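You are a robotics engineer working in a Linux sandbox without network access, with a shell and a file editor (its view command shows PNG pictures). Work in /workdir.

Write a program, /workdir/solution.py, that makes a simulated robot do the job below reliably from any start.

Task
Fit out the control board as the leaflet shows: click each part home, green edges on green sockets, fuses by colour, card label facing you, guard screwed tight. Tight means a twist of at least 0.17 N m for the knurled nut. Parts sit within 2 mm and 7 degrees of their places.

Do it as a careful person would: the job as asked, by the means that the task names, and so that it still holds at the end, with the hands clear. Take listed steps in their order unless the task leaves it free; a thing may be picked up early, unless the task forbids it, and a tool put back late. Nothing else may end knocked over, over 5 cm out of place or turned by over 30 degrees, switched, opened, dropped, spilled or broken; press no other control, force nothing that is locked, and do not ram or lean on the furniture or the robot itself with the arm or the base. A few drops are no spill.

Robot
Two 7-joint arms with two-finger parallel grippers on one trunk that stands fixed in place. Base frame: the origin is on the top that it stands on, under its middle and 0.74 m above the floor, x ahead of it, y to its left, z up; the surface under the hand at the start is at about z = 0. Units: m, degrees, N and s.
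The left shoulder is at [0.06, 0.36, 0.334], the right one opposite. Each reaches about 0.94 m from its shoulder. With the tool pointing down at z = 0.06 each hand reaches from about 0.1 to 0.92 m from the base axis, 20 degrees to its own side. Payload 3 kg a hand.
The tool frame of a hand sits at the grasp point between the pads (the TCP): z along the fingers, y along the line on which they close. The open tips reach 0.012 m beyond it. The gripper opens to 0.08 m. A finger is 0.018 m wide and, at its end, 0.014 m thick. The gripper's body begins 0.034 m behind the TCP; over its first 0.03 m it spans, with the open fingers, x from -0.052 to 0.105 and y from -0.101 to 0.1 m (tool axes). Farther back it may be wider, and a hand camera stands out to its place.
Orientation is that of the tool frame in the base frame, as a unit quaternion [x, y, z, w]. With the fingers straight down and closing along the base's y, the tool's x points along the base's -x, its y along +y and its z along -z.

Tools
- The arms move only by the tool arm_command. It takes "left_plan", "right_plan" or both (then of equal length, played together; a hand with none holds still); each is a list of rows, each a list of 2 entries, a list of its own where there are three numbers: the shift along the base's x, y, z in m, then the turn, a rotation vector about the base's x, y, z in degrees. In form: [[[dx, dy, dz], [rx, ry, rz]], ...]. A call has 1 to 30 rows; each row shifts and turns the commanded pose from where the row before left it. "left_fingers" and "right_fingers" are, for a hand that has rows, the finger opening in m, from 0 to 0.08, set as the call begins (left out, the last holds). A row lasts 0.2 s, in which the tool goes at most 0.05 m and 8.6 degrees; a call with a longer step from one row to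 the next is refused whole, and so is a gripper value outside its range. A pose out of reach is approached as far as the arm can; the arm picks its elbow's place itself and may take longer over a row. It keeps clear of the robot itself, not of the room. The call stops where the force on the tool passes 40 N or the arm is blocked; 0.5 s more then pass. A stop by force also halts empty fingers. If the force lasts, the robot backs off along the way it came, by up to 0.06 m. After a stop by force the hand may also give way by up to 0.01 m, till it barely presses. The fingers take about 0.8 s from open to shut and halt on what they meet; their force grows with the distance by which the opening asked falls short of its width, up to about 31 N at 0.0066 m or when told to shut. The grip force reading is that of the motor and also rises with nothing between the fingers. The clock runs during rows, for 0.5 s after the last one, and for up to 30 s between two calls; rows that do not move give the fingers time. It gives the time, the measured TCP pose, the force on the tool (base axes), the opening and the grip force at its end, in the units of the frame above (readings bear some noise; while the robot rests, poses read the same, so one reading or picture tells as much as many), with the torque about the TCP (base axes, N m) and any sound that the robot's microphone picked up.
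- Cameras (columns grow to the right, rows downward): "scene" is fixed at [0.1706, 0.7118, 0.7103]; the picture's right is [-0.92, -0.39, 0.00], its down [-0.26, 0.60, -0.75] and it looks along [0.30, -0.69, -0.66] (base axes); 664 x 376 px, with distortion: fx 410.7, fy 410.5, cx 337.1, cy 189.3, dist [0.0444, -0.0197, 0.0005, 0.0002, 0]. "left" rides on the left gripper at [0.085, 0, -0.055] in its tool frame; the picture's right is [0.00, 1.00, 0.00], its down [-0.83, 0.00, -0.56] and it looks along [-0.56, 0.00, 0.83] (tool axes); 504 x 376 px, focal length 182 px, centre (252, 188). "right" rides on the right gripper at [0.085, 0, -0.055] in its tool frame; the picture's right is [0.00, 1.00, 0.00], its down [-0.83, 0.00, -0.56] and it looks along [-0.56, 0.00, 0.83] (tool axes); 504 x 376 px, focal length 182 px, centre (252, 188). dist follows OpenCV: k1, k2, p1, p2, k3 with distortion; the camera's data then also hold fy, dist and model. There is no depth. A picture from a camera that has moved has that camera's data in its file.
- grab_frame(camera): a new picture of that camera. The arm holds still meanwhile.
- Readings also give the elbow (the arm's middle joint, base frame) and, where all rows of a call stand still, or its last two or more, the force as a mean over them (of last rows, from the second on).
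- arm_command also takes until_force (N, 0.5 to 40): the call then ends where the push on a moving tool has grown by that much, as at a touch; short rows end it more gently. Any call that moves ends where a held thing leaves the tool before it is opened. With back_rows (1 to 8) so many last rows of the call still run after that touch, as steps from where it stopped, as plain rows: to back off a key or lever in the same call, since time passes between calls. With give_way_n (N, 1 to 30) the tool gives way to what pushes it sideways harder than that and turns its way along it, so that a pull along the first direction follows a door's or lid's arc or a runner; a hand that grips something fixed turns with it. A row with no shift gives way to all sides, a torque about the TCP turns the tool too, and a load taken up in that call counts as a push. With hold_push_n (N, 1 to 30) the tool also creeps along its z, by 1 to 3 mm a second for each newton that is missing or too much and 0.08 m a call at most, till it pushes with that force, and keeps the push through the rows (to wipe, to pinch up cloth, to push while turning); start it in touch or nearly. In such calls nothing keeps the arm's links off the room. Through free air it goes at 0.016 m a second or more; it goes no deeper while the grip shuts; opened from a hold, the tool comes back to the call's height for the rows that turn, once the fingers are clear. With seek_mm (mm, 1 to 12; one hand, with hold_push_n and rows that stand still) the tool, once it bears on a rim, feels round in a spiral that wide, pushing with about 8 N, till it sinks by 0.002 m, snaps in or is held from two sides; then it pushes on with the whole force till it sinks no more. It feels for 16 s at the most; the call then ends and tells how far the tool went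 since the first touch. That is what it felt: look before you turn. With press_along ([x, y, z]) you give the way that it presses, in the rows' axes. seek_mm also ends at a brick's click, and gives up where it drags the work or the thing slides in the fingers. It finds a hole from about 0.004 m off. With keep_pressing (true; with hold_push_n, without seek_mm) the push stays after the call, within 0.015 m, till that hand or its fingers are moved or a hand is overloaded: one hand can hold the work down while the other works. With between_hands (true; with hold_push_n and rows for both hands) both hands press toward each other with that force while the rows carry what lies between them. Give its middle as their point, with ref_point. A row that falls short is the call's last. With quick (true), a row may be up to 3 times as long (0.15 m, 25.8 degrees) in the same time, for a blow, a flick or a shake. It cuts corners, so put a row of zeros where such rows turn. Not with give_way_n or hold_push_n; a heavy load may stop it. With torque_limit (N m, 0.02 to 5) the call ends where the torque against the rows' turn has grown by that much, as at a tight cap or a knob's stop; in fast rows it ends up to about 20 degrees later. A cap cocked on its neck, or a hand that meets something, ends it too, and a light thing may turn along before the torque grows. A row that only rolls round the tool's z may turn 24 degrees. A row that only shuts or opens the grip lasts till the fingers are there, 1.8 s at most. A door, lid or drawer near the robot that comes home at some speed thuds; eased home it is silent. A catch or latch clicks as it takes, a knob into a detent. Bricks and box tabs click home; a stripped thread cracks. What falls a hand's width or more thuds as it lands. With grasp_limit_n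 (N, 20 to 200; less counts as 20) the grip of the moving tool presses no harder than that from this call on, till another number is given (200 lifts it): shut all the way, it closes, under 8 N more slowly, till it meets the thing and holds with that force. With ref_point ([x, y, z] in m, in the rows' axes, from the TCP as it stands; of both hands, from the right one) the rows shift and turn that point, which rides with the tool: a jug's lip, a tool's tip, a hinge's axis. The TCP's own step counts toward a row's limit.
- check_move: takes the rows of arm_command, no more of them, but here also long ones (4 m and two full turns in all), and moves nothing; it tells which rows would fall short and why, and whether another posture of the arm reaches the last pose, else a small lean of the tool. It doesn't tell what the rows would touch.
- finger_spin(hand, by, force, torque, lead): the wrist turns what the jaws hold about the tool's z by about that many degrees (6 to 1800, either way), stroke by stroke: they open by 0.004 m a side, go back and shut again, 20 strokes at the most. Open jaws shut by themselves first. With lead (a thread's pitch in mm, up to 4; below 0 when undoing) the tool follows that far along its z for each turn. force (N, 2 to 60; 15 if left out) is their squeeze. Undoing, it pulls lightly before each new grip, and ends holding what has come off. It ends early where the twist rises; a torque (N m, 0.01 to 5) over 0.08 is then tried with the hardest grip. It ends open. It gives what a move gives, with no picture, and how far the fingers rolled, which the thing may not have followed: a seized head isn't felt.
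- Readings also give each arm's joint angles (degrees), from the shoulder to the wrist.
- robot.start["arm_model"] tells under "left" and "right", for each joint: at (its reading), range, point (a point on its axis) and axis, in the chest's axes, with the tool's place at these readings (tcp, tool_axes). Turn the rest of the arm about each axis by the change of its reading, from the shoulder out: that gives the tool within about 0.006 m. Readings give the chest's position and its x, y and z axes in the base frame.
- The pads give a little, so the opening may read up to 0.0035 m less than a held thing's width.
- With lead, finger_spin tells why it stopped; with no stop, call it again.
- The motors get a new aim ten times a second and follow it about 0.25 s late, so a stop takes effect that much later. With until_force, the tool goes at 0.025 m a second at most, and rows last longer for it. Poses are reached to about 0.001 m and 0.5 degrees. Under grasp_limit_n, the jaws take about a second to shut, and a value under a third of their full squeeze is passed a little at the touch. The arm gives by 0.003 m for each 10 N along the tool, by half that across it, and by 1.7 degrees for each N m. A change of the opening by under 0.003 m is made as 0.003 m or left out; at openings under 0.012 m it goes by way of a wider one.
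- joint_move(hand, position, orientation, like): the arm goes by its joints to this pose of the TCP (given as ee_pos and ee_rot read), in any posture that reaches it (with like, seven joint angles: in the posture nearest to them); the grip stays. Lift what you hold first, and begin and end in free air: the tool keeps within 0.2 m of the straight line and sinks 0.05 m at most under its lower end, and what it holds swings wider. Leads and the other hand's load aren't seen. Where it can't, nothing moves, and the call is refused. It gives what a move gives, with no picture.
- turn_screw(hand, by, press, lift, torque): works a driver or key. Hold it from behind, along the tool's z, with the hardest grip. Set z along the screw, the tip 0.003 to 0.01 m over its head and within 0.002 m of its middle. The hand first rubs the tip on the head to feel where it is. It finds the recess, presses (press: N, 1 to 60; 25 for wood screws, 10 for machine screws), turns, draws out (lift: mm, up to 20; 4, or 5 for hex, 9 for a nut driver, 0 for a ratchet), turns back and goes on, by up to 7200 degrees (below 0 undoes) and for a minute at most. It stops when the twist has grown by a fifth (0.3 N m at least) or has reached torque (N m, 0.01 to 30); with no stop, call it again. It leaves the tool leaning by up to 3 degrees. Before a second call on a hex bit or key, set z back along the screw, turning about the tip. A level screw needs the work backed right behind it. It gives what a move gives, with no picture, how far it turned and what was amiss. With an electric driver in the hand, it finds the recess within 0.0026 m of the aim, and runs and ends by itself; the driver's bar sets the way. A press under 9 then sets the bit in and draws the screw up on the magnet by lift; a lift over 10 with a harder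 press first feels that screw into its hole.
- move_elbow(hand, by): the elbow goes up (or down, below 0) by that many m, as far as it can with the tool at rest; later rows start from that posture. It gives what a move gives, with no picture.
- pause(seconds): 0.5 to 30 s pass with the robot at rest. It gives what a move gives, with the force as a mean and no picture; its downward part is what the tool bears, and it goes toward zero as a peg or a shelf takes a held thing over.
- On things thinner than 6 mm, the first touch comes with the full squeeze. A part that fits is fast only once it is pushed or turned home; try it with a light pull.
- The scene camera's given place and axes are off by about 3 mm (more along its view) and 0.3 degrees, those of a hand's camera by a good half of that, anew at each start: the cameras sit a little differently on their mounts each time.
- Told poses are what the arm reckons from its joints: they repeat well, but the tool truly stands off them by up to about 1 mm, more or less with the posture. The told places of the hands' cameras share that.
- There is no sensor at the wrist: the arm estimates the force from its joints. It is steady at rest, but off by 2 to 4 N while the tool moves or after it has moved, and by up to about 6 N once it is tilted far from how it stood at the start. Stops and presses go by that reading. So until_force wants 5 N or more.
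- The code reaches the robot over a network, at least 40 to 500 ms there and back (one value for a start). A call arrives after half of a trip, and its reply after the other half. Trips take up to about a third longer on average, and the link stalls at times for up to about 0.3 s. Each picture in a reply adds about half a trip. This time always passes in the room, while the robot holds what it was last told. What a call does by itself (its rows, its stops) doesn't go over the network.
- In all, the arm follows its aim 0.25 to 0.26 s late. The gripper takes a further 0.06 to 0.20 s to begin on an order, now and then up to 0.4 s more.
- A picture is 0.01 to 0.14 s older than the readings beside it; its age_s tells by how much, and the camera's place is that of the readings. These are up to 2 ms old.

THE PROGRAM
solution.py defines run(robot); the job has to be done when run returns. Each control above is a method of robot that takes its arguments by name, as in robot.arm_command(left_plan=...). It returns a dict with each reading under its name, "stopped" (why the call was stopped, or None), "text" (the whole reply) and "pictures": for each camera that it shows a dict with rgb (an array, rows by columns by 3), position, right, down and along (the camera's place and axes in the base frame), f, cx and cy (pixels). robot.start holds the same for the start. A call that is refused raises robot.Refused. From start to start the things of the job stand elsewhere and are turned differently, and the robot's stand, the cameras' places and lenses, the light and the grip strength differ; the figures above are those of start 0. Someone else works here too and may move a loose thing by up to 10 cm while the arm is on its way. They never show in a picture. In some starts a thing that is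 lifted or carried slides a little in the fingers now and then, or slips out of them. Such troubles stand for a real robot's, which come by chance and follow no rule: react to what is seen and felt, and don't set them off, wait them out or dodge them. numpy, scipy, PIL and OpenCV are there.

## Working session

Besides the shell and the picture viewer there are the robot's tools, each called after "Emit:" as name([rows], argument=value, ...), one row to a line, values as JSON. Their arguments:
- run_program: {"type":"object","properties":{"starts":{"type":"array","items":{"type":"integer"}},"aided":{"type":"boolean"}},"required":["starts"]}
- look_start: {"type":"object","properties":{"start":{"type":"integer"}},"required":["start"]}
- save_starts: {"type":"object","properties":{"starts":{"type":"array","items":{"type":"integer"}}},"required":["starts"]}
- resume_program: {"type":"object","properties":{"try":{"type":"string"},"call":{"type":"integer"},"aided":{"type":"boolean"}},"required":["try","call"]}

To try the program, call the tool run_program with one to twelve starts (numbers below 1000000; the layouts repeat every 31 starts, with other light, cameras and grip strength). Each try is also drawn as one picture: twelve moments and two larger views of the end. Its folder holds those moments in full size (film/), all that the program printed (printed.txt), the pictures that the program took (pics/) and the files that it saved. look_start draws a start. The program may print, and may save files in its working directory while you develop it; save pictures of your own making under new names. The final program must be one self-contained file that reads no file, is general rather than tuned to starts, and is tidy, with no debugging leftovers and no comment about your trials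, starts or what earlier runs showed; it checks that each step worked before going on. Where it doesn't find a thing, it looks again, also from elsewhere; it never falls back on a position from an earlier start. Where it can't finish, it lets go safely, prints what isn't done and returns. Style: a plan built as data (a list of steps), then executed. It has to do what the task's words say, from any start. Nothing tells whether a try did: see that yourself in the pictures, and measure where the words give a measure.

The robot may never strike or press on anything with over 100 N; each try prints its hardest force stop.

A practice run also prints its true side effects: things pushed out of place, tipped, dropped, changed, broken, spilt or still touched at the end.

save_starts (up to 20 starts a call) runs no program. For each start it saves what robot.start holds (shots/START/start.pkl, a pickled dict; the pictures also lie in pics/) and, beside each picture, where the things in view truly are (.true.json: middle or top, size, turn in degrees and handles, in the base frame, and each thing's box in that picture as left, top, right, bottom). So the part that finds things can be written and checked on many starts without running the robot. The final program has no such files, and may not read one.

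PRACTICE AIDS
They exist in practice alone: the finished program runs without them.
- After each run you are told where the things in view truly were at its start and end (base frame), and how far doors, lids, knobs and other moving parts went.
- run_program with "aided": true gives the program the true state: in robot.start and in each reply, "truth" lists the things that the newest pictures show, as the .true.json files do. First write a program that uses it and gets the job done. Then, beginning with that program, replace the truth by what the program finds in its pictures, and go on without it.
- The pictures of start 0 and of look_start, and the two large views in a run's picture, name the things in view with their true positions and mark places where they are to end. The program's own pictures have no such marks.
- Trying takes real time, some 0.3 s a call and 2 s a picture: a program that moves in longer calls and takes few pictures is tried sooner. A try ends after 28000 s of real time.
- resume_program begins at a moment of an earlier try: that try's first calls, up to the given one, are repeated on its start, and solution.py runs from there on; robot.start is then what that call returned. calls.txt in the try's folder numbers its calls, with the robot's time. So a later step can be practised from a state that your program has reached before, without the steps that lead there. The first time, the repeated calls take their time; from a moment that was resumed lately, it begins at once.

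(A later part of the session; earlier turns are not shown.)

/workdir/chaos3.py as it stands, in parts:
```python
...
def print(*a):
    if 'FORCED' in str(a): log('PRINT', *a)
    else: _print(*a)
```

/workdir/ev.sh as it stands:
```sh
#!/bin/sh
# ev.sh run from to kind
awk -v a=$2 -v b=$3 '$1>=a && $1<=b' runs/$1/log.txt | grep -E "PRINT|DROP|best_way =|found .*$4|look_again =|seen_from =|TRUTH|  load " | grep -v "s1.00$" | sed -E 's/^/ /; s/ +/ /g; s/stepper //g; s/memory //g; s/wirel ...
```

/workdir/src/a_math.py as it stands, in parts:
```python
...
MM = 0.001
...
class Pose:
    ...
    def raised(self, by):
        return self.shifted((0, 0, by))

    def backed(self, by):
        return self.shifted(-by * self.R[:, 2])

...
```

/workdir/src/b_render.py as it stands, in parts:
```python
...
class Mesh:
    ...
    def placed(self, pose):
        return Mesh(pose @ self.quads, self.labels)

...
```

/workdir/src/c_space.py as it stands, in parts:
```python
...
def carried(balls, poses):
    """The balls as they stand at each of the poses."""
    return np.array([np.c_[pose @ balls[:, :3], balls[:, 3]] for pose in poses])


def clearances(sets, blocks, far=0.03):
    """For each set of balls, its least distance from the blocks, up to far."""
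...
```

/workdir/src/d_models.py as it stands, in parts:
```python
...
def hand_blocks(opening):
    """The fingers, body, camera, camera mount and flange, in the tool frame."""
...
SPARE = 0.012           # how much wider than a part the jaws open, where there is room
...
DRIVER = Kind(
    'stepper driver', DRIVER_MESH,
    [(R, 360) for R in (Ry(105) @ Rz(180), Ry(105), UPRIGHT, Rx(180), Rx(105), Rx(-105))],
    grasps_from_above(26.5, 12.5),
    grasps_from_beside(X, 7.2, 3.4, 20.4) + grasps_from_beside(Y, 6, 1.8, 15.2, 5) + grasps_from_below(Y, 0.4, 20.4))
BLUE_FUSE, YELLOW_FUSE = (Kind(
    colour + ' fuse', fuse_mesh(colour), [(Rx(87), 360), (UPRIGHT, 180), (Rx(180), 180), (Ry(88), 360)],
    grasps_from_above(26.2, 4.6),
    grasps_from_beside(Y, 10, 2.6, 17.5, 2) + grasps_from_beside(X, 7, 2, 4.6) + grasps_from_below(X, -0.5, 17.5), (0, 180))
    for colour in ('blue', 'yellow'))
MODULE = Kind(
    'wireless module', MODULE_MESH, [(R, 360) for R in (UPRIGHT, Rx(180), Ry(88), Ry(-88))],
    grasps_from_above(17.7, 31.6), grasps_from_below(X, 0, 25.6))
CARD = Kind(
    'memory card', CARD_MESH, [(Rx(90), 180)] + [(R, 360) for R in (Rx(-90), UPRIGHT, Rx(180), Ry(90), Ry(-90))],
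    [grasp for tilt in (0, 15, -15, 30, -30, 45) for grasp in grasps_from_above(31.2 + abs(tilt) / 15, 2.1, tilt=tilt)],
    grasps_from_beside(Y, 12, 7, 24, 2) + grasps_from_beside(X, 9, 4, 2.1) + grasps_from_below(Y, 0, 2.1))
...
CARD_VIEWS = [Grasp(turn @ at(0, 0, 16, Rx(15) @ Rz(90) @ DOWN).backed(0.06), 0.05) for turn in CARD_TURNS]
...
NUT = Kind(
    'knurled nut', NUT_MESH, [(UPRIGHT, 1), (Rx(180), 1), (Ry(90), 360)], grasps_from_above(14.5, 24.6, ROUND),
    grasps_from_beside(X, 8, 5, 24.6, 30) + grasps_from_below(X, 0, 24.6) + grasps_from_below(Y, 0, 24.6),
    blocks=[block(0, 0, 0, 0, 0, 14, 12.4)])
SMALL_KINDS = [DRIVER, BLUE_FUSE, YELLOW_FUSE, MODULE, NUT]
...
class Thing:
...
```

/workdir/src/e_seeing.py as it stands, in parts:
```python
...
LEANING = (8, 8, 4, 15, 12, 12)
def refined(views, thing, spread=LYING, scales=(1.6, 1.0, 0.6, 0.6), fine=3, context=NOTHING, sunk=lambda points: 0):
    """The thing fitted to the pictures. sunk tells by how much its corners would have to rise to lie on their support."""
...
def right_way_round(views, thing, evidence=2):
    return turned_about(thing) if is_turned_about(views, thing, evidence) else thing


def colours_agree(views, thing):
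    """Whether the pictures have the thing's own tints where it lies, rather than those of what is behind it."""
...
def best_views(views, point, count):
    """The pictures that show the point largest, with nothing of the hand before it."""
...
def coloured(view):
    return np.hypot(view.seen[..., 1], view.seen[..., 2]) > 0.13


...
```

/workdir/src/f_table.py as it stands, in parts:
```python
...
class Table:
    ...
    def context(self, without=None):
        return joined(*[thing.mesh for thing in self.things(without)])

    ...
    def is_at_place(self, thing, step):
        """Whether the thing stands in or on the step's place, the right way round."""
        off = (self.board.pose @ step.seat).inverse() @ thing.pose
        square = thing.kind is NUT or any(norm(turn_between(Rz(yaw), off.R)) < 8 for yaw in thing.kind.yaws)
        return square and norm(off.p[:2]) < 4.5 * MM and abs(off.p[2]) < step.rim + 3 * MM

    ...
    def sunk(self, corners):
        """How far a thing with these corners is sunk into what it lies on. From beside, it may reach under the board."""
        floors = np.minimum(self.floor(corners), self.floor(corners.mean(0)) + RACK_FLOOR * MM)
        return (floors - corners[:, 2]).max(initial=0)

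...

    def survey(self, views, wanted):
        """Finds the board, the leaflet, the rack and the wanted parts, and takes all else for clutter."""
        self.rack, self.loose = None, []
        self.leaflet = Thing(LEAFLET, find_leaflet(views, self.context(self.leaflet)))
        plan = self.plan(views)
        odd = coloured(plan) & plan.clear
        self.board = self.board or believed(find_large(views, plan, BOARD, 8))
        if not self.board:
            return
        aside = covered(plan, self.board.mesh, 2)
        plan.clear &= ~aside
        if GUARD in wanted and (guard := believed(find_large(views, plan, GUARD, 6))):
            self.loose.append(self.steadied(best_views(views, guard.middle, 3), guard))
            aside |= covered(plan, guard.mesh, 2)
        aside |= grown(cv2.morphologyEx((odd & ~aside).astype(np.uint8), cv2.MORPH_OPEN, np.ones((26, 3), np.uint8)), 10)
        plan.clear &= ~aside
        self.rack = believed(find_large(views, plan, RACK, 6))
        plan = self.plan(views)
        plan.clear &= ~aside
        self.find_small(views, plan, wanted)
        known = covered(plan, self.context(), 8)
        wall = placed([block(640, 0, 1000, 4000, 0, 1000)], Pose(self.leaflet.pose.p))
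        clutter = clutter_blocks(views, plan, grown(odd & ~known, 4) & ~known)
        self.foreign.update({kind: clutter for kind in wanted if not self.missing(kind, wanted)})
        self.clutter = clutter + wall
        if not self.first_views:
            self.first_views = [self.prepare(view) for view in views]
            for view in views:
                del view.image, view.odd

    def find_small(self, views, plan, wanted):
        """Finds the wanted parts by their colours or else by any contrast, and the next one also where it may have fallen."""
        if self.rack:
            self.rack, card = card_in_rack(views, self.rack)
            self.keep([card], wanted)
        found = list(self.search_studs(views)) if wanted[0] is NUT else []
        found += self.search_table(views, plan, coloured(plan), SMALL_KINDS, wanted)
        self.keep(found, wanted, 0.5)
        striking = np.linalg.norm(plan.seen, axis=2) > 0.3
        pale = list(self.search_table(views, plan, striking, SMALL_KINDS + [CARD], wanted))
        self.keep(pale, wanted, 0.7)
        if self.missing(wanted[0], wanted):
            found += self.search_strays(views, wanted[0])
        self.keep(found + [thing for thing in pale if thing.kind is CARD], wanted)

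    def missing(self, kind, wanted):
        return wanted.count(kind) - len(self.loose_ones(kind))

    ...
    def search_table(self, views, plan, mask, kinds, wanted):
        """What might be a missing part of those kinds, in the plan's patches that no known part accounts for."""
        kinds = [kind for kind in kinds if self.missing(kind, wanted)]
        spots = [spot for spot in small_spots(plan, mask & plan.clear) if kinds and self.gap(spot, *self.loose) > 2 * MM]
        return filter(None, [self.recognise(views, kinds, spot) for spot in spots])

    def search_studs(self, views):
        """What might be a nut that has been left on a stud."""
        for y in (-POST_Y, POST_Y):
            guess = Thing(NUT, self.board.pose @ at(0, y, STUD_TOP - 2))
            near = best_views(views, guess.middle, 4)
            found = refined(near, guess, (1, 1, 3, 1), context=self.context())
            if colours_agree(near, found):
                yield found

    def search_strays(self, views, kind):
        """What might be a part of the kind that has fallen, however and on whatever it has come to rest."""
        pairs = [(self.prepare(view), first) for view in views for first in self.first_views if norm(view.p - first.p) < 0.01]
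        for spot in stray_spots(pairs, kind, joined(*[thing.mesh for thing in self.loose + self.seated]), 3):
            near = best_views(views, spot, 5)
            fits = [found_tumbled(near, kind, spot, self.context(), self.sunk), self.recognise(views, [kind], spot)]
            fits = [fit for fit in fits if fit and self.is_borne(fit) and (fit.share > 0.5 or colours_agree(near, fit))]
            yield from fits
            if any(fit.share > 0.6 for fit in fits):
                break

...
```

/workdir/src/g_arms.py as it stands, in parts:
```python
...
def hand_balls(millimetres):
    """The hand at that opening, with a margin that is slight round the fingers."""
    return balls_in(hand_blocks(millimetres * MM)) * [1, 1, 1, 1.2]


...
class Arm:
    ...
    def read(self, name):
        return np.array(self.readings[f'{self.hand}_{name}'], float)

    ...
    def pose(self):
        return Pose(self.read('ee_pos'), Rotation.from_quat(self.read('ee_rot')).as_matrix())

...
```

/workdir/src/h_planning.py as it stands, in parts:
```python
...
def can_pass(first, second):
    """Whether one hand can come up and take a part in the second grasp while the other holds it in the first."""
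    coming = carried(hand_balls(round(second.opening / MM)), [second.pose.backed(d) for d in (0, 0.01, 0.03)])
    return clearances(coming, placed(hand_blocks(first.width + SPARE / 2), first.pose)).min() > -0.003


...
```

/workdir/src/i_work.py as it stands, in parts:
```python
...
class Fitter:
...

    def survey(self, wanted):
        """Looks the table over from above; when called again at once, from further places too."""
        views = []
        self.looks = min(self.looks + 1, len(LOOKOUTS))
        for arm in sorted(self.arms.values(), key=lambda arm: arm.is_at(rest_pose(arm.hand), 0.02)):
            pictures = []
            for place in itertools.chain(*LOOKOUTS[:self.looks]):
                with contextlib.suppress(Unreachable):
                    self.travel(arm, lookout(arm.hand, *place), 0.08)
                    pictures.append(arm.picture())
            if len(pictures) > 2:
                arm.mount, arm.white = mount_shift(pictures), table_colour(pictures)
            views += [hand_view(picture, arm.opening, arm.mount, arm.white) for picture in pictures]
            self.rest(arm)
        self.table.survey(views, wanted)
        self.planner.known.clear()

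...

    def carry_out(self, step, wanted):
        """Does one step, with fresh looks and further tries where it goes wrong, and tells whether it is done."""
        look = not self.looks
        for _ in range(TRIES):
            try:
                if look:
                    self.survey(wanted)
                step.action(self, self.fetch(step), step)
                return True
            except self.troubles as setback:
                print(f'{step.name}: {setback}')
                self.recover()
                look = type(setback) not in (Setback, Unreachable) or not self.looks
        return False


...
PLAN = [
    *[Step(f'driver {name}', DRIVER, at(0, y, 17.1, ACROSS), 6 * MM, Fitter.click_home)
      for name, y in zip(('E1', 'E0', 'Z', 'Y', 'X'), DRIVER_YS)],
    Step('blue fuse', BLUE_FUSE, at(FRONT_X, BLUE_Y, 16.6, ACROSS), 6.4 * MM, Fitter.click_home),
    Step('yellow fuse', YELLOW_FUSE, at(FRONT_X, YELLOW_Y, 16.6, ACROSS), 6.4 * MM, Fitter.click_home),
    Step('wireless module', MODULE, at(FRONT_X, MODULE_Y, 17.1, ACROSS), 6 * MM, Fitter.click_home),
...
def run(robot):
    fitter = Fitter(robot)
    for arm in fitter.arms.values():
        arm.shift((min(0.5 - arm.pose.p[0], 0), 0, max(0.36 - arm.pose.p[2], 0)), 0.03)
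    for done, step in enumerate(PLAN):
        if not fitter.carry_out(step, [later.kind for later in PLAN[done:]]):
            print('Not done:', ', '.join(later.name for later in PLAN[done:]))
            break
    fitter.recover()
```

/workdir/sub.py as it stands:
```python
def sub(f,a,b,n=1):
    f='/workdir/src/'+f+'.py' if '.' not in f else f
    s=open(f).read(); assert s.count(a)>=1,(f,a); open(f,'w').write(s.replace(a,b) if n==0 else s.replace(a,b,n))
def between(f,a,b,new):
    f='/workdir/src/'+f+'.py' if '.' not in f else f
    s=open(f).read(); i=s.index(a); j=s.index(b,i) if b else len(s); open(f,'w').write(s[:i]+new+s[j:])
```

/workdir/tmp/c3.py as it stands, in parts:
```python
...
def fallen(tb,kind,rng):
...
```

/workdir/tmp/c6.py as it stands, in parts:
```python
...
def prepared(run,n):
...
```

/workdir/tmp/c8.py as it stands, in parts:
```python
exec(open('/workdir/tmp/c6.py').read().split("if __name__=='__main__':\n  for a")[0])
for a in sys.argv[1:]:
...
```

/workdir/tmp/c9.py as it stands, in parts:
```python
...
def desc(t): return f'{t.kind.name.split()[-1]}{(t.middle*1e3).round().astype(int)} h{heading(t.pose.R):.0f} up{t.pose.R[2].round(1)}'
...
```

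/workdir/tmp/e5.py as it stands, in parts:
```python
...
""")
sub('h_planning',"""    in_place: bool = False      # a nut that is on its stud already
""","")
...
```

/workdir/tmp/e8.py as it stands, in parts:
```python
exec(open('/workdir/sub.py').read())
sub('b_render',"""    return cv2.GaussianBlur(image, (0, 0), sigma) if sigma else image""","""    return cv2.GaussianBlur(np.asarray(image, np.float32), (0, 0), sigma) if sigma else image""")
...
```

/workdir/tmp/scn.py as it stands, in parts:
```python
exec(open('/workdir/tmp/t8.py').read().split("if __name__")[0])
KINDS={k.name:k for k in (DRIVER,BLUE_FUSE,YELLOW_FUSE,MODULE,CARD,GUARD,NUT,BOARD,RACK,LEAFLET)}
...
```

```bash
cd /workdir && cat > tmp/e1.py <<'E'
exec(open('/workdir/sub.py').read())
sub('h_planning','''    coming = carried(hand_balls(round(second.opening / MM)), [second.pose.backed(d) for d in (0, 0.01, 0.03)])
    return clearances(coming, placed(hand_blocks(first.width + SPARE / 2), first.pose)).min() > -0.003
''','''    hand = np.vstack([hand_balls(round(opening / MM)) for opening in (second.opening, second.width)])
    coming = carried(hand, [second.pose.backed(back) for back in (0, 0.01, 0.03)])
    return clearances(coming, placed(hand_blocks(first.width), first.pose)).min() > -MM
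''')
E
python tmp/e1.py; cat > tmp/x.py <<'E'
exec(open('/workdir/tmp/scn.py').read())
for kind in (DRIVER,BLUE_FUSE,MODULE,CARD,NUT):
    print(kind.name)
    for i,first in enumerate(kind.passing):
        print(' ',i,' '.join('X' if can_pass(first,s) else '-' for s in kind.fitting+(CARD_VIEWS if kind is CARD else [])))
E
./py tmp/x.py; cat src/e_seeing.py | sed -n 150,362p
```

```text
stepper driver
  0 X X
  1 X X
  2 X X
  3 X X
  4 X X
  5 X X
blue fuse
  0 X X
  1 X X
  2 X X
  3 X X
  4 X X
  5 X X
wireless module
  0 X X
  1 X X
memory card
  0 X X X X X X X X X X X X X X X -
  1 X X X X X X X X X X X X X X - X
  2 X X X X X - - X X - - X X X - -
  3 X X X X - X X - - X X - X X - -
  4 X X X X X X X X X X X X X X - -
  5 X X X X X X X X X X X X X X - -
knurled nut
  0 - - - - - - X - - - - - - - - - - - X - - - - -
  1 - - - - - - X - - - - - - - - - - - X - - - - -
  2 X X - - - - - - - - - X X X - - - - - - - - - X
  3 X X - - - - - - - - - X X X - - - - - - - - - X
  4 - - - - - X X X - - - - - - - - - X X X - - - -
  5 - - - - - X X X - - - - - - - - - X X X - - - -
        wanted, seen = np.float32(materials == MATERIALS.index('label')), green - 0.7
    else:
        wanted = np.isin(materials, GREENS) - np.float32(materials == MATERIALS.index('black'))
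        seen = (green - np.maximum(red, blue)) / (green + 0.1) - 0.15
    return float((shrunk(wanted, 2) * seen.clip(-0.15, 0.15)).sum())


def turned_about(thing):
    return replace(thing, pose=thing.pose @ Pose(R=Rz(180)))


def is_turned_about(views, thing, evidence):
    """Whether the pictures show the thing's marks on the other side than its pose has them."""
    keyed = thing.kind in (DRIVER, MODULE, CARD)
    return keyed and sum(mark_fit(view, turned_about(thing)) - mark_fit(view, thing) for view in views) > evidence


def right_way_round(views, thing, evidence=2):
    return turned_about(thing) if is_turned_about(views, thing, evidence) else thing


def colours_agree(views, thing):
    """Whether the pictures have the thing's own tints where it lies, rather than those of what is behind it."""
    tints = ((expected_colours(thing.mesh) - 1) @ OPPONENT.T)[:, 1:]
    with_it = without = 0
    for view in views:
        labels = view.render(thing.mesh, view.whole)
        seen = view.seen[labels > 0, 1:]
        with_it += norm(seen - tints[labels[labels > 0]])
        without += norm(seen - view.colours[view.labels[labels > 0], 1:])
    return with_it < 0.75 * without


def distinct(things, count):
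    """The first few of the things that aren't near copies of one before them."""
    kept = []
    for thing in things:
        if not any(other.kind is thing.kind and norm(turn_between(other.pose.R, thing.pose.R)) < 25
                   and norm(other.middle - thing.middle) < 0.012 for other in kept):
            kept.append(thing)
        if len(kept) == count:
            break
    return kept


def best_views(views, point, count):
    """The pictures that show the point largest, with nothing of the hand before it."""
    def shows(view):
        u, v = view.project(point).astype(int)
        return 8 < u < view.size[0] - 8 and 8 < v < view.size[1] - 8 and view.clear[v - 6:v + 7, u - 6:u + 7].all()

    return sorted(filter(shows, views), key=lambda view: norm(view.p - point))[:count]


def find_leaflet(views, others):
    """The leaflet's pose, from the red pictures printed on it; the other things' red doesn't count."""
    y, z = np.meshgrid(np.arange(-203, 210, 14), np.arange(7, 306, 14))
    red = np.any([(abs(y - py) < wide / 2) & (abs(z - pz) < high / 2) for py, pz, wide, high in LEAFLET_PICTURES], 0)
    points = LEAFLET_FACE @ (np.stack([0 * y, y, z], -1).reshape(-1, 3) * MM)
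    weights = red.ravel() - red.mean()
    maps = []
    for view in views:
        redness = (view.image[..., 0] - view.image[..., 1:].max(2)) / (view.image[..., 0] + 0.2)
        maps.append(np.clip(redness * 6 - 0.5, 0, 1) * ~covered(view, view.blocker + others, 3))

    def scores(tries, soft):
        world = points @ Rz(tries[:, 2]).transpose(0, 2, 1) + (tries * [1, 1, 0])[:, None]
        return sum(sampled(red_map, view.project(world)) @ weights for view, red_map in zip(views, soft))

    best = np.array([[0.60, 0.05, 0.0]])
    for spans, counts, sigma, keep in (((0.1, 0.45, 24), (11, 31, 9), 4, 25), ((0.012, 0.015, 3), (5, 3, 3), 2, 4),
                                       ((0.004, 0.008, 1.5), (5, 5, 5), 1.5, 1)):
        around = np.array(list(itertools.product(*[np.linspace(-s, s, n) for s, n in zip(spans, counts)])))
        tries, soft = (best[:, None] + around).reshape(-1, 3), [blurred(red_map, sigma) for red_map in maps]
        best = tries[np.argsort(-np.hstack([scores(some, soft) for some in np.array_split(tries, 16)]))[:keep]]
    return Pose(best[0] * [1, 1, 0], Rz(best[0, 2]))


def pixel_grid(view):
    return np.dstack(np.meshgrid(*map(np.arange, view.size))) + 0.5


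def plan_view(views):
    """The pictures merged into one from straight above, two millimetres to the pixel."""
    size = np.round((TABLE_HIGH - TABLE_LOW)[::-1] / 0.002).astype(int)
    middle = (TABLE_HIGH + TABLE_LOW) / 2
    plan = View(np.zeros((size[1], size[0], 3), np.float32), np.r_[middle, 20.0], np.array([[0, 1.0, 0], [1, 0, 0], [0, 0, -1]]),
                20 / 0.002, size / 2)
    points = plan.point_at(pixel_grid(plan), 0.007)
    sums = weights = 0
    for view in views:
        pixels = view.project(points)
        weight = np.float32((sampled(view.clear, pixels) > 0.99) / np.linalg.norm(points - view.p, axis=2) ** 6)
        sums, weights = sums + sampled(view.odd, pixels) * weight[..., None], weights + weight
    plan.seen, plan.clear = sums / (weights[..., None] + 1e-9), weights > 0
    discount(plan, NOTHING)
    return plan


def find_large(views, plan, kind, step):
    """The one board, rack or guard anywhere on the table."""
    guesses = matches(plan, at_rest(kind, plan.p, step=step), 0.64, fine=1)
    fits = [refined(near, guess, scales=(2.5, 1.5, 0.8, 0.6), fine=2) for guess in distinct(guesses, 4)
            if (near := best_views(views, guess.middle, 2))]
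    return max(fits, key=lambda thing: thing.share, default=None)


def coloured(view):
    return np.hypot(view.seen[..., 1], view.seen[..., 2]) > 0.13


def covered(view, mesh, margin):
    return grown(view.render(mesh, view.whole) > 0, margin)


def small_spots(view, mask):
    """The middles of the mask's patches that have about the size of a part."""
    merged = cv2.morphologyEx(mask.astype(np.uint8), cv2.MORPH_CLOSE, np.ones((3, 3), np.uint8))
    _, _, stats, middles = cv2.connectedComponentsWithStats(merged)
    spots = []
    for (_, _, wide, high, area), middle in zip(stats[1:], middles[1:]):
        spot = view.point_at(middle + 0.5, 0.007)
        pixel = norm(spot - view.p) / view.f / MM
        if area * pixel ** 2 > 35 and max(wide, high) * pixel < 62:
            spots.append(spot)
    return spots


def lying_or_leaning(views, thing, context):
    """The thing fitted to the pictures, with another tilt and height only if that explains them much better."""
    lying = refined(views, thing, LYING, (0.8, 0.6), context=context)
    leaning = refined(views, lying, LEANING, (1.2, 0.8, 0.8, 0.6), context=context)
    return leaning if leaning.amount > 1.1 * lying.amount else lying


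def recognised(views, kinds, spot, level, context, reach=0.012):
    """What lies at the spot, and how: pairs of pictures suggest poses, until all of them bear one out."""
    fits = []
    for first in range(0, len(views), 2):
        pair, rough = views[first:first + 2], []
        for kind in kinds:
            found = [distinct(matches(view, at_rest(kind, spot, level), reach), 4) for view in pair]
            rough += [refined(pair, guess, LEANING if level else LYING, (1.2, 0.8), 2, context)
                      for guess in distinct(itertools.chain(*zip(*found)), 3 if len(kinds) > 1 else 5)]
        fits += [refined(views, fit, LYING, (0.8, 0.6, 0.6), 3, context) for fit in distinct(best_first(rough), 3)]
        if any(fit.share > 0.6 for fit in fits):
            break
    return right_way_round(views, best_first(fits)[0]) if fits else None


def tinted(colours, kind):
    """Where the colours have one of the kind's own tints; for the card, where they are black."""
    strength = np.hypot(colours[..., 1], colours[..., 2])
    if kind is CARD:
        return (colours[..., 0] < -0.5) & (strength < 0.08)
    tints = [(OPPONENT @ COLOURS[MATERIALS[material]])[1:] for material in np.unique(kind.mesh.labels // 6)]
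    return np.any([colours[..., 1:] @ unit(tint) > np.maximum(0.1, 0.87 * strength) for tint in tints if norm(tint) > 0.2], 0)


def changed(view, earlier):
    """Where the view differs from an earlier one from the same place, and from what is known to be there."""
    pixels = earlier.project(view.point_at(pixel_grid(view), 0.01))
    change = beyond(view.seen, sampled(earlier.seen, pixels + 0.5), 2)
    return (np.linalg.norm([change, view.odd], axis=3).min(0) > 0.17) & (sampled(earlier.clear, pixels) > 0.99)


def stray_spots(pairs, kind, parts, count):
    """The points where most pairs of views show something new; in front of the known parts, only in the kind's tints."""
    points = np.float32(np.mgrid[0:0.72:0.005, -0.6:0.68:0.005, 0.004:0.08:0.004]).T
    votes, seeing = np.zeros((2, *points.shape[:3]), np.float32)
    size = np.ptp(kind.corners, axis=0).max()
    for view, earlier in pairs:
        own = tinted(view.seen, kind) & ~grown(tinted(view.colours, kind)[view.labels], 2)
        new = changed(view, earlier) & view.clear & (own | ~covered(view, parts, 3))
        new = blurred(new, 0.2 * size * view.f / view.p[2])
        for level, pixels in enumerate(map(view.project, points)):
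            votes[level] += np.sqrt(sampled(new, pixels))
            seeing[level] += sampled(view.clear, pixels)
    votes, points, spots = (votes / (seeing + 1.5)).ravel(), points.reshape(-1, 3), []
    while len(spots) < count and votes.max() > 0.12:
        spots.append(points[votes.argmax()])
        votes[np.linalg.norm((points - spots[-1]) * [1, 1, 0.3], axis=1) < 0.8 * size] = 0
    return spots


def drawn_out(thing, depth):
    """The thing drawn out of its support along each of its own axes that leads out of it."""
    axes = [axis for axis in thing.pose.R.T if abs(axis[2]) > 0.4] if depth > 2 * MM else [Z]
    return [replace(thing, pose=thing.pose.shifted(axis * depth / axis[2])) for axis in axes]


def found_tumbled(views, kind, spot, context, sunk):
    """The kind fitted to the pictures near the spot, however it lies there."""
    reach = np.ptp(kind.corners, axis=0).max() / 3
    found = [distinct(matches(view, tumbled(kind, spot), reach), 5) for view in views[:3]]
    rough = [refined(views[:3], guess, LEANING, (2.0, 1.4, 1.0, 0.8), 2, context)
             for guess in distinct(itertools.chain(*zip(*found)), 10)]
    fits = [refined(views, guess, LEANING, (1.2, 0.8, 0.6, 0.6), 3, context, sunk) for fit in distinct(best_first(rough), 3)
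            for guess in drawn_out(fit, sunk(fit.pose @ kind.corners))]
    return right_way_round(views, best_first(fits)[0]) if fits else None


def card_in_rack(views, rack):
    """The rack, turned so that its long slot is where the pictures have it, and the card as it would stand in that."""
    near, found = best_views(views, rack.middle, 4), []
    for holder in (rack, turned_about(rack)):
        card = Thing(CARD, holder.pose @ CARD_IN_RACK)
        card = turned_about(card) if card.pose.R[0, 1] < 0 else card
        fit = refined(near, card, scales=(0.8, 0.6), context=holder.mesh)
        card = turned_about(card) if is_turned_about(views, fit, 2) else card
        evidence = refined(near, holder, scales=(0.8, 0.6)).amount + 2 * max(fit.amount, 0)
        found.append((evidence, holder, replace(card, share=fit.share)))
    return max(found, key=lambda item: item[0])[1:]
```

```bash
cd /workdir && cat tmp/t8.py tmp/c6.py; ./ev.sh 046_start367 480 760 fuse 150
```

```text
# replay surveys: python tmp/t8.py RUNGLOB [first-call ...]
exec(open('/workdir/dev.py').read())
import re,os
def surveys(run):
    L=open(f'/workdir/runs/{run}/log.txt').read().split('\n'); out=[]; cur=None; step=0
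    for l in L:
        m=re.search(r'carry_out (.*) \.$',l)
        if m: step=[s.name for s in PLAN].index(m.group(1))
        if re.search(r' survey \.',l): cur=dict(n=int(l.split()[0]),pics=[],step=step); out.append(cur)
        elif cur is not None and '. pic' in l: cur['pics'].append(int(l.split()[0]))
        elif ' found ' in l or 'PRINT' in l or 'fetch' in l: cur=None
    return [s for s in out if len(s['pics'])>3]
def replay(run,s,board=None):
    V=[rv(run,n) for n in s['pics']]; tb=Table(); tb.board=board
    if board: tb.seated=[Thing(st.kind,board.pose@st.seat) for st in PLAN[:s['step']]]
    if board: tb.foreign={k:[block(400,750,1000,500,0,100),block(400,-750,1000,500,0,100)] for k in SMALL_KINDS+[CARD]}
    if board: V0=[rv(run,n) for n in surveys(run)[0]['pics']]; tb.leaflet=Thing(LEAFLET,find_leaflet(V0,board.mesh)); tb.first_views=[tb.prepare(v) for v in V0]
    tb.survey(V,[st.kind for st in PLAN[s['step']:]]); return tb,V
def compare(tb,V):
    T={tuple(t['centre']):t for v in V for t in v.truth if t['name'] in('stepper driver','fuse','wireless module','memory card','driver guard','knurled nut')}
    o=[]
    for c,t in T.items():
        if any(norm(x.middle-c)<0.012 for x in tb.seated): continue
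        m=[x for x in tb.loose if norm(x.middle-c)<0.006 and x.kind.name.split()[-1]==t['name'].split()[-1]]
        if not m: o.append(f"MISS {t['name']} {c} tilt {t.get('tilt')}")
        elif abs(np.degrees(np.arccos(m[0].pose.R[2,2].clip(-1,1)))-t.get('tilt',0))>12 and abs(np.degrees(np.arccos(-m[0].pose.R[2,2].clip(-1,1)))-t.get('tilt',0))>12: o.append(f"TILT {t['name']} {c} tilt {t.get('tilt')} got {m[0].pose.R[2].round(2)} s{m[0].share:.2f}")
    for x in tb.loose:
        if not any(norm(x.middle-c)<0.006 for c in T): o.append(f'FALSE {x.kind.name} {x.middle.round(3)} s{x.share:.2f}')
    return o
if __name__=='__main__':
  for run in map(os.path.basename,sorted(glob.glob('/workdir/runs/'+sys.argv[1]))):
    board=None; last=None
    for s in surveys(run):
        key=(s['step'],len(s['pics']))
        if board and (key==last and len(s['pics'])>8 or len(sys.argv)>2 and str(s['n']) not in sys.argv[2:]): continue
        last=key; t=time.time(); tb,V=replay(run,s,board); board=tb.board
        print(run[-2:],s['n'],'step',s['step'],len(V),compare(tb,V),'t%.0f'%(time.time()-t),flush=True)
# stray search regression: run:call:kindname
exec(open('/workdir/tmp/scn.py').read())
def prepared(run,n):
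    S=surveys(run); f=f'/workdir/tmp/board{run}.pkl'; old=Table.find_small; Table.find_small=lambda s,v,p,w: (setattr(s,"plan_",p),s.rack and setattr(s,"rack",card_in_rack(v,s.rack)[0]))
    if not os.path.exists(f): b=replay(run,S[0])[0].board; pickle.dump((b.pose.p,b.pose.R),open(f,'wb'))
    s=min(S,key=lambda s:abs(s['n']-n)); V=[rv(run,n) for n in s['pics']]; tb=Table(); tb.board=Thing(BOARD,Pose(*pk(f)))
    first=[st.name for st in PLAN].index(re.search(r'carry_out (.*) \.\n',open(f'/workdir/runs/{run}/log.txt').read()).group(1))
    tb.seated=[Thing(st.kind,tb.board.pose@st.seat) for st in PLAN[first:s['step']]]
    tb.foreign={k:[block(400,700,1000,500,0,100),block(400,-750,1000,500,0,100)] for k in SMALL_KINDS+[CARD]}
    V0=[rv(run,n) for n in S[0]['pics']]; tb.leaflet=Thing(LEAFLET,find_leaflet(V0,tb.board.mesh)); tb.first_views=[tb.prepare(v) for v in V0]
    tb.survey(V,[st.kind for st in PLAN[s['step']:]]); Table.find_small=old; return tb,V,PLAN[s['step']]
if __name__=='__main__':
  for a in sys.argv[1:]:
    run,n=a.split(':'); run=run.replace('_','_start'); t0=time.time(); tb,V,step=prepared(run,int(n)); kind=step.kind
    T={tuple(t['centre']):t for v in V for t in v.truth or [] if t['name'].split()[-1]==kind.name.split()[-1] and not any(norm(x.middle-t['centre'])<0.005 for x in tb.seated)}
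    print(a,kind.name,[(c,t['yaw'],t['tilt']) for c,t in T.items()],'t%.0f'%(time.time()-t0))
    ca=colours_agree; ss=stray_spots
    def colours_agree(v,t,ca=ca):
        r=ca(v,t); c=t.pose@t.kind.corners; r or print('     ',desc(t),'a%.1f'%t.amount,r,'sunk %.1f'%((tb.floor(c)-c[:,2]).max()*1e3),'t%.0f'%(time.time()-t0),flush=True); return r
    def stray_spots(*a,ss=ss):
        r=ss(*a); print('   spots',[(p*1e3).round() for p in r]); return r
    for t in tb.search_strays(V,kind): print('   =>',desc(t),flush=True)
    pass; colours_agree=ca; stray_spots=ss
488 best_way = Way(63 left driver[440.0 80.0 7.5]h-159 up[-0.97 -0. -0.26] s1.00 w20.4 meet [440.0 258.7 111.3]y-90 l-135,-0 aside None sp12 drag None
498 look_again = driver[443.4 78.4 7.9]h177 up[-0.97 -0. -0.26] s0.83
498 TRUTH driver [0.443, 0.079, 0.008] 177.0 105 err [0.4 -0.6 -0.1]
498 best_way = Way(61 left driver[443.4 78.4 7.9]h177 up[-0.97 -0. -0.26] s0.83 w20.4 meet [440.0 258.7 111.3]y-90 l-135,-0 aside None sp12 drag None)
501 look_again = driver[443.4 78.3 8.2]h177 up[-0.97 -0. -0.26] s0.83
501 TRUTH driver [0.443, 0.079, 0.008] 177.0 105 err [0.4 -0.7 0.2]
510 load [0.4 0.0 0.7] sw0.8 s0.50
510 TRUTH driver [0.44, 0.249, 0.118] -90.0 45 err [0.4 0.9 0.3]
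517 seen_from = driver[439.0 249.6 118.4]h-90 up[-0.72 0. 0.7 ] s0.56
517 TRUTH driver [0.439, 0.249, 0.118] -90.0 46 err [0.0 0.6 0.4]
532 load [0.8 0.0 0.6] sw-1.6 s0.69
532 TRUTH driver [0.344, 0.094, 0.055] -90.0 0 err [-0.5 0.4 -0.4]
544 best_way = Way(113 left blue fuse[246.1 -160.0 2.2]h19 up[0. 1. 0.05] s0.72 w17.5 meet [439.9 258.8 111.8]y-179 l-134,-1 aside None sp12 drag None
553 look_again = blue fuse[246.2 -159.7 2.3]h20 up[0. 1. 0.05] s0.81
553 TRUTH fuse [0.246, -0.16, 0.002] 19.0 87 err [0.2 0.3 0.3]
563 load [0.8 0.1 -1.8] sw0.7 s0.68
563 TRUTH fuse [0.439, 0.253, 0.119] 0.0 46 err [1.1 1.1 -0.2]
569 seen_from = blue fuse[440.3 253.2 118.5]h0 up[-0.01 0.73 0.69] s0.36
569 TRUTH fuse [0.439, 0.252, 0.119] 0.0 46 err [1.3 1.2 -0.5]
583 load [-0.0 -0.0 0.3] sw0.5 s0.53
583 TRUTH fuse [0.285, 0.111, 0.053] 90.0 0 err [0.2 0.5 -0.7]
585 DROP blue fuse
586 PRINT blue fuse: FORCED
637 found yellow fuse[283.6 -89.4 2.6]h60 up[0. 1. 0.05] s0.78
637 PRINT blue fuse: no blue fuse is found within reach
683 found yellow fuse[283.6 -89.5 2.7]h60 up[0. 1. 0.05] s0.77
683 PRINT blue fuse: no blue fuse is found within reach
729 found yellow fuse[283.7 -89.6 2.5]h60 up[0. 1. 0.05] s0.78
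729 PRINT blue fuse: no blue fuse is found within reach
```

```bash
cd /workdir && cat > tmp/x.py <<'E'
exec(open('/workdir/tmp/c6.py').read().split("if __name__")[0])
for a in sys.argv[1:]:
    run,n=a.split(':'); run=run.replace('_','_start'); tb,V,step=prepared(run,int(n))
    print([(t['centre'],t['yaw'],t['tilt']) for t in V[1].truth if t['name']=='fuse'])
    for st in PLAN[PLAN.index(step):]:
        guess=Thing(st.kind,(tb.board.pose@st.seat).raised(st.rim-2*MM))
        near=best_views(V,guess.middle,4)
        for fr in ((1,1,3,1),LEANING):
            f=refined(near,guess,fr,context=tb.context())
            print(st.name,desc(f),colours_agree(near,f),'a%.1f'%f.amount,tb.is_at_place(f,st),'sunk %.1f'%(1e3*tb.sunk(f.pose@f.kind.corners)))
E
./py tmp/x.py 046_367:600; sed -n 60,148p src/e_seeing.py
```

```text
[([0.285, 0.111, 0.033], 90.0, 2), ([0.283, -0.089, 0.002], 60.0, 87)]
blue fuse fuse[286 110  34] up[0. 0. 1.] s0.50 True a22.8 True sunk 0.0
blue fuse fuse[286 111  34] up[-0.03 -0.03  1.  ] s0.50 True a22.5 True sunk 0.0
yellow fuse fuse[285  77  29] up[0. 0. 1.] s-1.43 False a-20.2 True sunk 0.0
yellow fuse fuse[285  78  29] up[ 0.01 -0.    1.  ] s-1.33 False a-19.8 True sunk 0.0
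wireless module module[286  30  26] up[0. 0. 1.] s-0.89 False a-23.4 True sunk 0.0
wireless module module[286  30  26] up[ 0. -0.  1.] s-0.93 False a-23.8 True sunk 0.0
memory card card[285 -23  41] up[0. 0. 1.] s-1.25 False a-44.6 True sunk 0.0
memory card card[285 -24  42] up[-0.01 -0.01  1.  ] s-1.28 False a-44.4 True sunk 0.0
guard guard[345  40  65] up[0. 0. 1.] s-1.13 False a-301.0 True sunk 0.0
guard guard[345  40  65] up[-0.01  0.07  1.  ] s-1.07 False a-282.9 True sunk 0.0
right nut nut[344 -47  69] up[0. 0. 1.] s-1.44 False a-45.4 True sunk 0.0
right nut nut[343 -48  69] up[ 0.1  -0.13  0.99] s-1.34 False a-42.4 True sunk 0.0
left nut nut[344 125  67] up[0. 0. 1.] s-1.85 False a-32.4 True sunk 0.0
left nut nut[344 125  68] up[0.06 0.09 0.99] s-1.86 False a-31.9 True sunk 0.0
def at_rest(kind, spot, level=0.0, step=18):
    """The kind in each of its rests and turns, lying at that level over the spot."""
    return [Thing(kind, kind.lying(Rz(yaw) @ rest, spot, level)) for rest, period in kind.rests for yaw in range(0, period, step)]


def tumbled(kind, spot):
    """The kind in every attitude in which it may come to lie on other things, with its middle at the spot."""
    if kind is GUARD:
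        turns = [Rz(yaw) @ Ry(pitch) for yaw in range(0, 180, 6) for pitch in range(-21, 22, 7)]
    else:
        turns = [Rz(yaw) @ Ry(tilt) @ Rz(roll) for yaw in range(0, 360, 24) for tilt in range(0, 181, 30)
                 for roll in range(0, 360 if tilt % 180 and kind is not NUT else 1, 30 if 30 < tilt < 150 else 45)]
    return [Thing(kind, Pose(spot - R @ kind.middle, R)) for R in turns]


def matches(view, guesses, reach, fine=2):
    """Each of the guesses, which share a spot, at its best place within reach of that; the best first."""
    width, reach = np.array([0.007, reach]) * view.f / norm(view.p - guesses[0].middle)
    reach = int(reach) + 1
    odd, behind = (view.odd - blurred(view.odd, width)) * view.clear[..., None], view.colours[view.labels]
    odd = cv2.copyMakeBorder(odd, reach, reach, reach, reach, cv2.BORDER_CONSTANT)
    found = []
    for thing in guesses:
        mesh, middle = thing.mesh, thing.middle
        low, high = window = view.window(mesh, int(1.5 * width))
        if (high - low).min() < 5:
            continue
        colours = (expected_colours(mesh) - 1) @ OPPONENT.T - behind[low[1]:high[1], low[0]:high[0]].mean((0, 1))
        colours[0] = 0
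        template = shrunk(np.take(colours, view.render(mesh, window, fine), axis=0), fine)
        template = blurred(template, LENS_BLUR) - blurred(template, width)
        around = odd[low[1]:high[1] + 2 * reach, low[0]:high[0] + 2 * reach]
        _, overlap, _, place = cv2.minMaxLoc(cv2.matchTemplate(around, template, cv2.TM_CCORR))
        energy = float((template ** 2).sum()) + 1e-6
        gain = np.clip(overlap / energy, 0.5, 1.2)
        moved = view.point_at(view.project(middle) + np.array(place) - reach, middle[2])
        found.append(Thing(thing.kind, thing.pose.shifted(moved - middle), amount=gain * (2 * overlap - gain * energy)))
    return best_first(found)


GREENS = [MATERIALS.index('green'), MATERIALS.index('mint')]
LYING = (8, 8, 0.5, 15)                 # how far a fit may go: mm along x, y, z, then degrees about z, x, y
LEANING = (8, 8, 4, 15, 12, 12)


def refined(views, thing, spread=LYING, scales=(1.6, 1.0, 0.6, 0.6), fine=3, context=NOTHING, sunk=lambda points: 0):
    """The thing fitted to the pictures. sunk tells by how much its corners would have to rise to lie on their support."""
    middle = thing.middle
    pixel = min(norm(view.p - middle) / view.f for view in views)
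    turn = np.degrees(pixel / np.linalg.norm(thing.kind.corners - thing.kind.middle, axis=1).max())

    def posed(x):
        R = turn_by(np.r_[x[4:], 0]) @ Rz(x[3]) if len(x) > 4 else Rz(x[3])
        pose = Pose(middle + x[:3] * MM, R) @ thing.pose.shifted(-middle)
        return pose.raised(sunk(pose @ thing.kind.corners))

    steps = np.array([pixel / MM] * 3 + [turn] * 3)[:len(spread)] * 0.6
    x, share, amount = fit_model(views, lambda x: thing.kind.mesh.placed(posed(x)), spread, steps, scales, fine, context)
    return Thing(thing.kind, posed(x), share, amount)


def refined_in_hand(view, load, context=NOTHING):
    """The load, which can only slide and swing between the pads, fitted to its own hand's picture."""
    bare = View(view.image, view.p, view.R, view.f, view.centre, knuckles_mesh(view.opening).placed(view.tool))
    context += pads_mesh(view.opening).placed(view.tool)
    swing = np.degrees(0.4 * MM / np.linalg.norm(load.pose @ load.kind.corners, axis=1).max())

    def fitted(guess, scales, fine):
        def posed(x):
            return Pose(x[:3] * MM, Ry(x[3])) @ guess

        x, share, amount = fit_model([bare], lambda x: load.kind.mesh.placed(view.tool @ posed(x)), (1, 0.3, 1.3, 1),
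                                     np.array([0.4, 0.4, 0.4, swing]), scales, fine, context)
        return Thing(load.kind, posed(x), share, amount)

    across = unit(np.cross(Y, load.middle - CAMERA.p))
    rough = [fitted(load.pose.shifted(across * slide * MM), (1.6, 1.0), 2) for slide in (0, -2, 2, -4, 4, -6.5, 6.5)]
    best = max(rough, key=lambda fit: fit.share - 10 * norm(fit.middle - load.middle))
    return fitted(best.pose, (1.0, 0.6, 0.6), 3)


def mark_fit(view, thing):
    """How well the picture bears out the thing's marks: a green and a black edge, or a light label."""
    mesh = thing.mesh
    window = view.window(mesh, 1)
    if (window[1] - window[0]).min() < 3:
        return 0.0
    materials = view.render(mesh + Mesh(view.blocker.quads, 0 * view.blocker.labels), window, 2) // 6
    red, green, blue = view.crop(window).transpose(2, 0, 1)
```

```bash
cd /workdir && cat > tmp/e1.py <<'E'
exec(open('/workdir/sub.py').read())
sub('f_table','''    def survey(self, views, wanted):
        """Finds the board, the leaflet, the rack and the wanted parts, and takes all else for clutter."""
        self.rack, self.loose = None, []
''','''    def survey(self, views, steps):
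        """Finds the board, the leaflet, the rack and the parts for the steps, and takes all else for clutter."""
        self.rack, self.loose, wanted = None, [], [step.kind for step in steps]
''')
sub('f_table','self.find_small(views, plan, wanted)','self.find_small(views, plan, wanted, steps[0])')
sub('f_table','''    def find_small(self, views, plan, wanted):
        """Finds the wanted parts by their colours or else by any contrast, and the next one also where it may have fallen."""''','''    def find_small(self, views, plan, wanted, step):
        """Finds the wanted parts by their colours or else by any contrast, and the step's also where it may have fallen."""''')
sub('f_table','''        found = list(self.search_studs(views)) if wanted[0] is NUT else []
        found += self.search_table(views, plan, coloured(plan), SMALL_KINDS, wanted)
''','''        found = [*self.search_place(views, step), *self.search_table(views, plan, coloured(plan), SMALL_KINDS, wanted)]
''')
sub('f_table','''        if self.missing(wanted[0], wanted):
            found += self.search_strays(views, wanted[0])
''','''        if self.missing(step.kind, wanted):
            found += self.search_strays(views, step.kind)
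''')
between('f_table','    def search_studs(','    def search_strays(','''    def search_place(self, views, step):
        """What might be the step's part, left standing on its place or part way in it."""
        for above in (step.rim, step.rim / 3):
            guess = Thing(step.kind, (self.board.pose @ step.seat).raised(above))
            near = best_views(views, guess.middle, 4)
            found = refined(near, guess, (1, 1, 3, 1), context=self.context())
            if colours_agree(near, found):
                yield right_way_round(near, found)

''')
sub('i_work','def survey(self, wanted):','def survey(self, steps):')
sub('i_work','self.table.survey(views, wanted)','self.table.survey(views, steps)')
sub('i_work','''    def carry_out(self, step, wanted):
        """Does one step,''','''    def carry_out(self, step, later):
        """Does one step,''')
sub('i_work','self.survey(wanted)','self.survey([step, *later])')
sub('i_work','fitter.carry_out(step, [later.kind for later in PLAN[done:]])','fitter.carry_out(step, PLAN[done + 1:])')
sub('/workdir/tmp/t8.py',"[st.kind for st in PLAN[s['step']:]]","PLAN[s['step']:]")
sub('/workdir/tmp/c6.py',"[st.kind for st in PLAN[s['step']:]]","PLAN[s['step']:]")
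sub('/workdir/tmp/c6.py',"lambda s,v,p,w:","lambda s,v,p,w,st:")
E
python tmp/e1.py; grep -n "survey" tmp/t5.py tmp/t6.py dev.py | head; ./ev.sh 046_start355 900 1500 card 190 | grep -v "^[0-9]* *load"| head -70
```

```text
dev.py:41:def survey_views(s):
dev.py:50:    """view of picture n of a run, with calibration from its first survey"""
914 found card[313.5 211.6 16.8]h-130 up[ 0.01 -1. 0.02] s0.62
914 best_way = Way(104 right card[313.5 211.6 16.8]h-130 up[ 0.01 -1. 0.02] s0.62 w0.0 meet None aside None sp12 drag [0. 0.04 0. ])
923 PRINT card: the card had to be dragged out of a tight spot
928 PRINT FAILED card
928 best_way = Way(43 right guard[457.9 -174.4 4.4]h158 up[0. 0. 1.] s0.79 w37.6 meet None aside None sp12 drag None)
934 look_again = guard[456.6 -175.4 5.0]h158 up[0. 0. 1.] s0.63
934 TRUTH driver guard [0.457, -0.175, 0.005] -22.0 0 err [-0.4 -0.4 0.0]
943 TRUTH driver guard [0.342, 0.137, 0.088] -90.0 0 err [0.6 1.1 -0.3]
948 best_way = Way(125 right knurled nut[210.4 110.8 8.2]h3 up[0. 0. 1.] s0.83 w24.6 meet None aside None sp12 drag None)
954 look_again = knurled nut[210.4 110.9 8.0]h2 up[0. 0. 1.] s0.52
954 TRUTH knurled nut [0.21, 0.111, 0.007] 91.0 0 err [0.4 -0.1 1.0]
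966 TRUTH knurled nut [0.343, 0.055, 0.09] -31.0 0 err [0.4 -0.5 0.3]
1059 best_way = Way(230 right knurled nut[117.7 31.5 8.4]h-9 up[0. 0. 1.] s0.71 w24.6 meet None aside None sp12 drag None)
1063 look_again = knurled nut[119.2 31.1 8.0]h-10 up[0. 0. 1.] s0.85
1063 TRUTH knurled nut [0.118, 0.031, 0.007] -127.0 0 err [1.2 0.1 1.0]
1069 DROP knurled nut
1070 PRINT left nut: FORCED
1122 best_way = Way(288 right knurled nut[299.2 4.5 7.7]h-3 up[0. 0. 1.] s0.85 w24.6 meet None aside None sp12 drag None)
1131 look_again = knurled nut[299.7 4.0 7.5]h-1 up[0. 0. 1.] s0.81
1131 TRUTH knurled nut [0.299, 0.005, 0.007] -175.0 0 err [0.7 -1.0 0.5]
1141 TRUTH knurled nut [0.342, 0.224, 0.09] -158.0 0 err [1.1 0.6 1.0]
```

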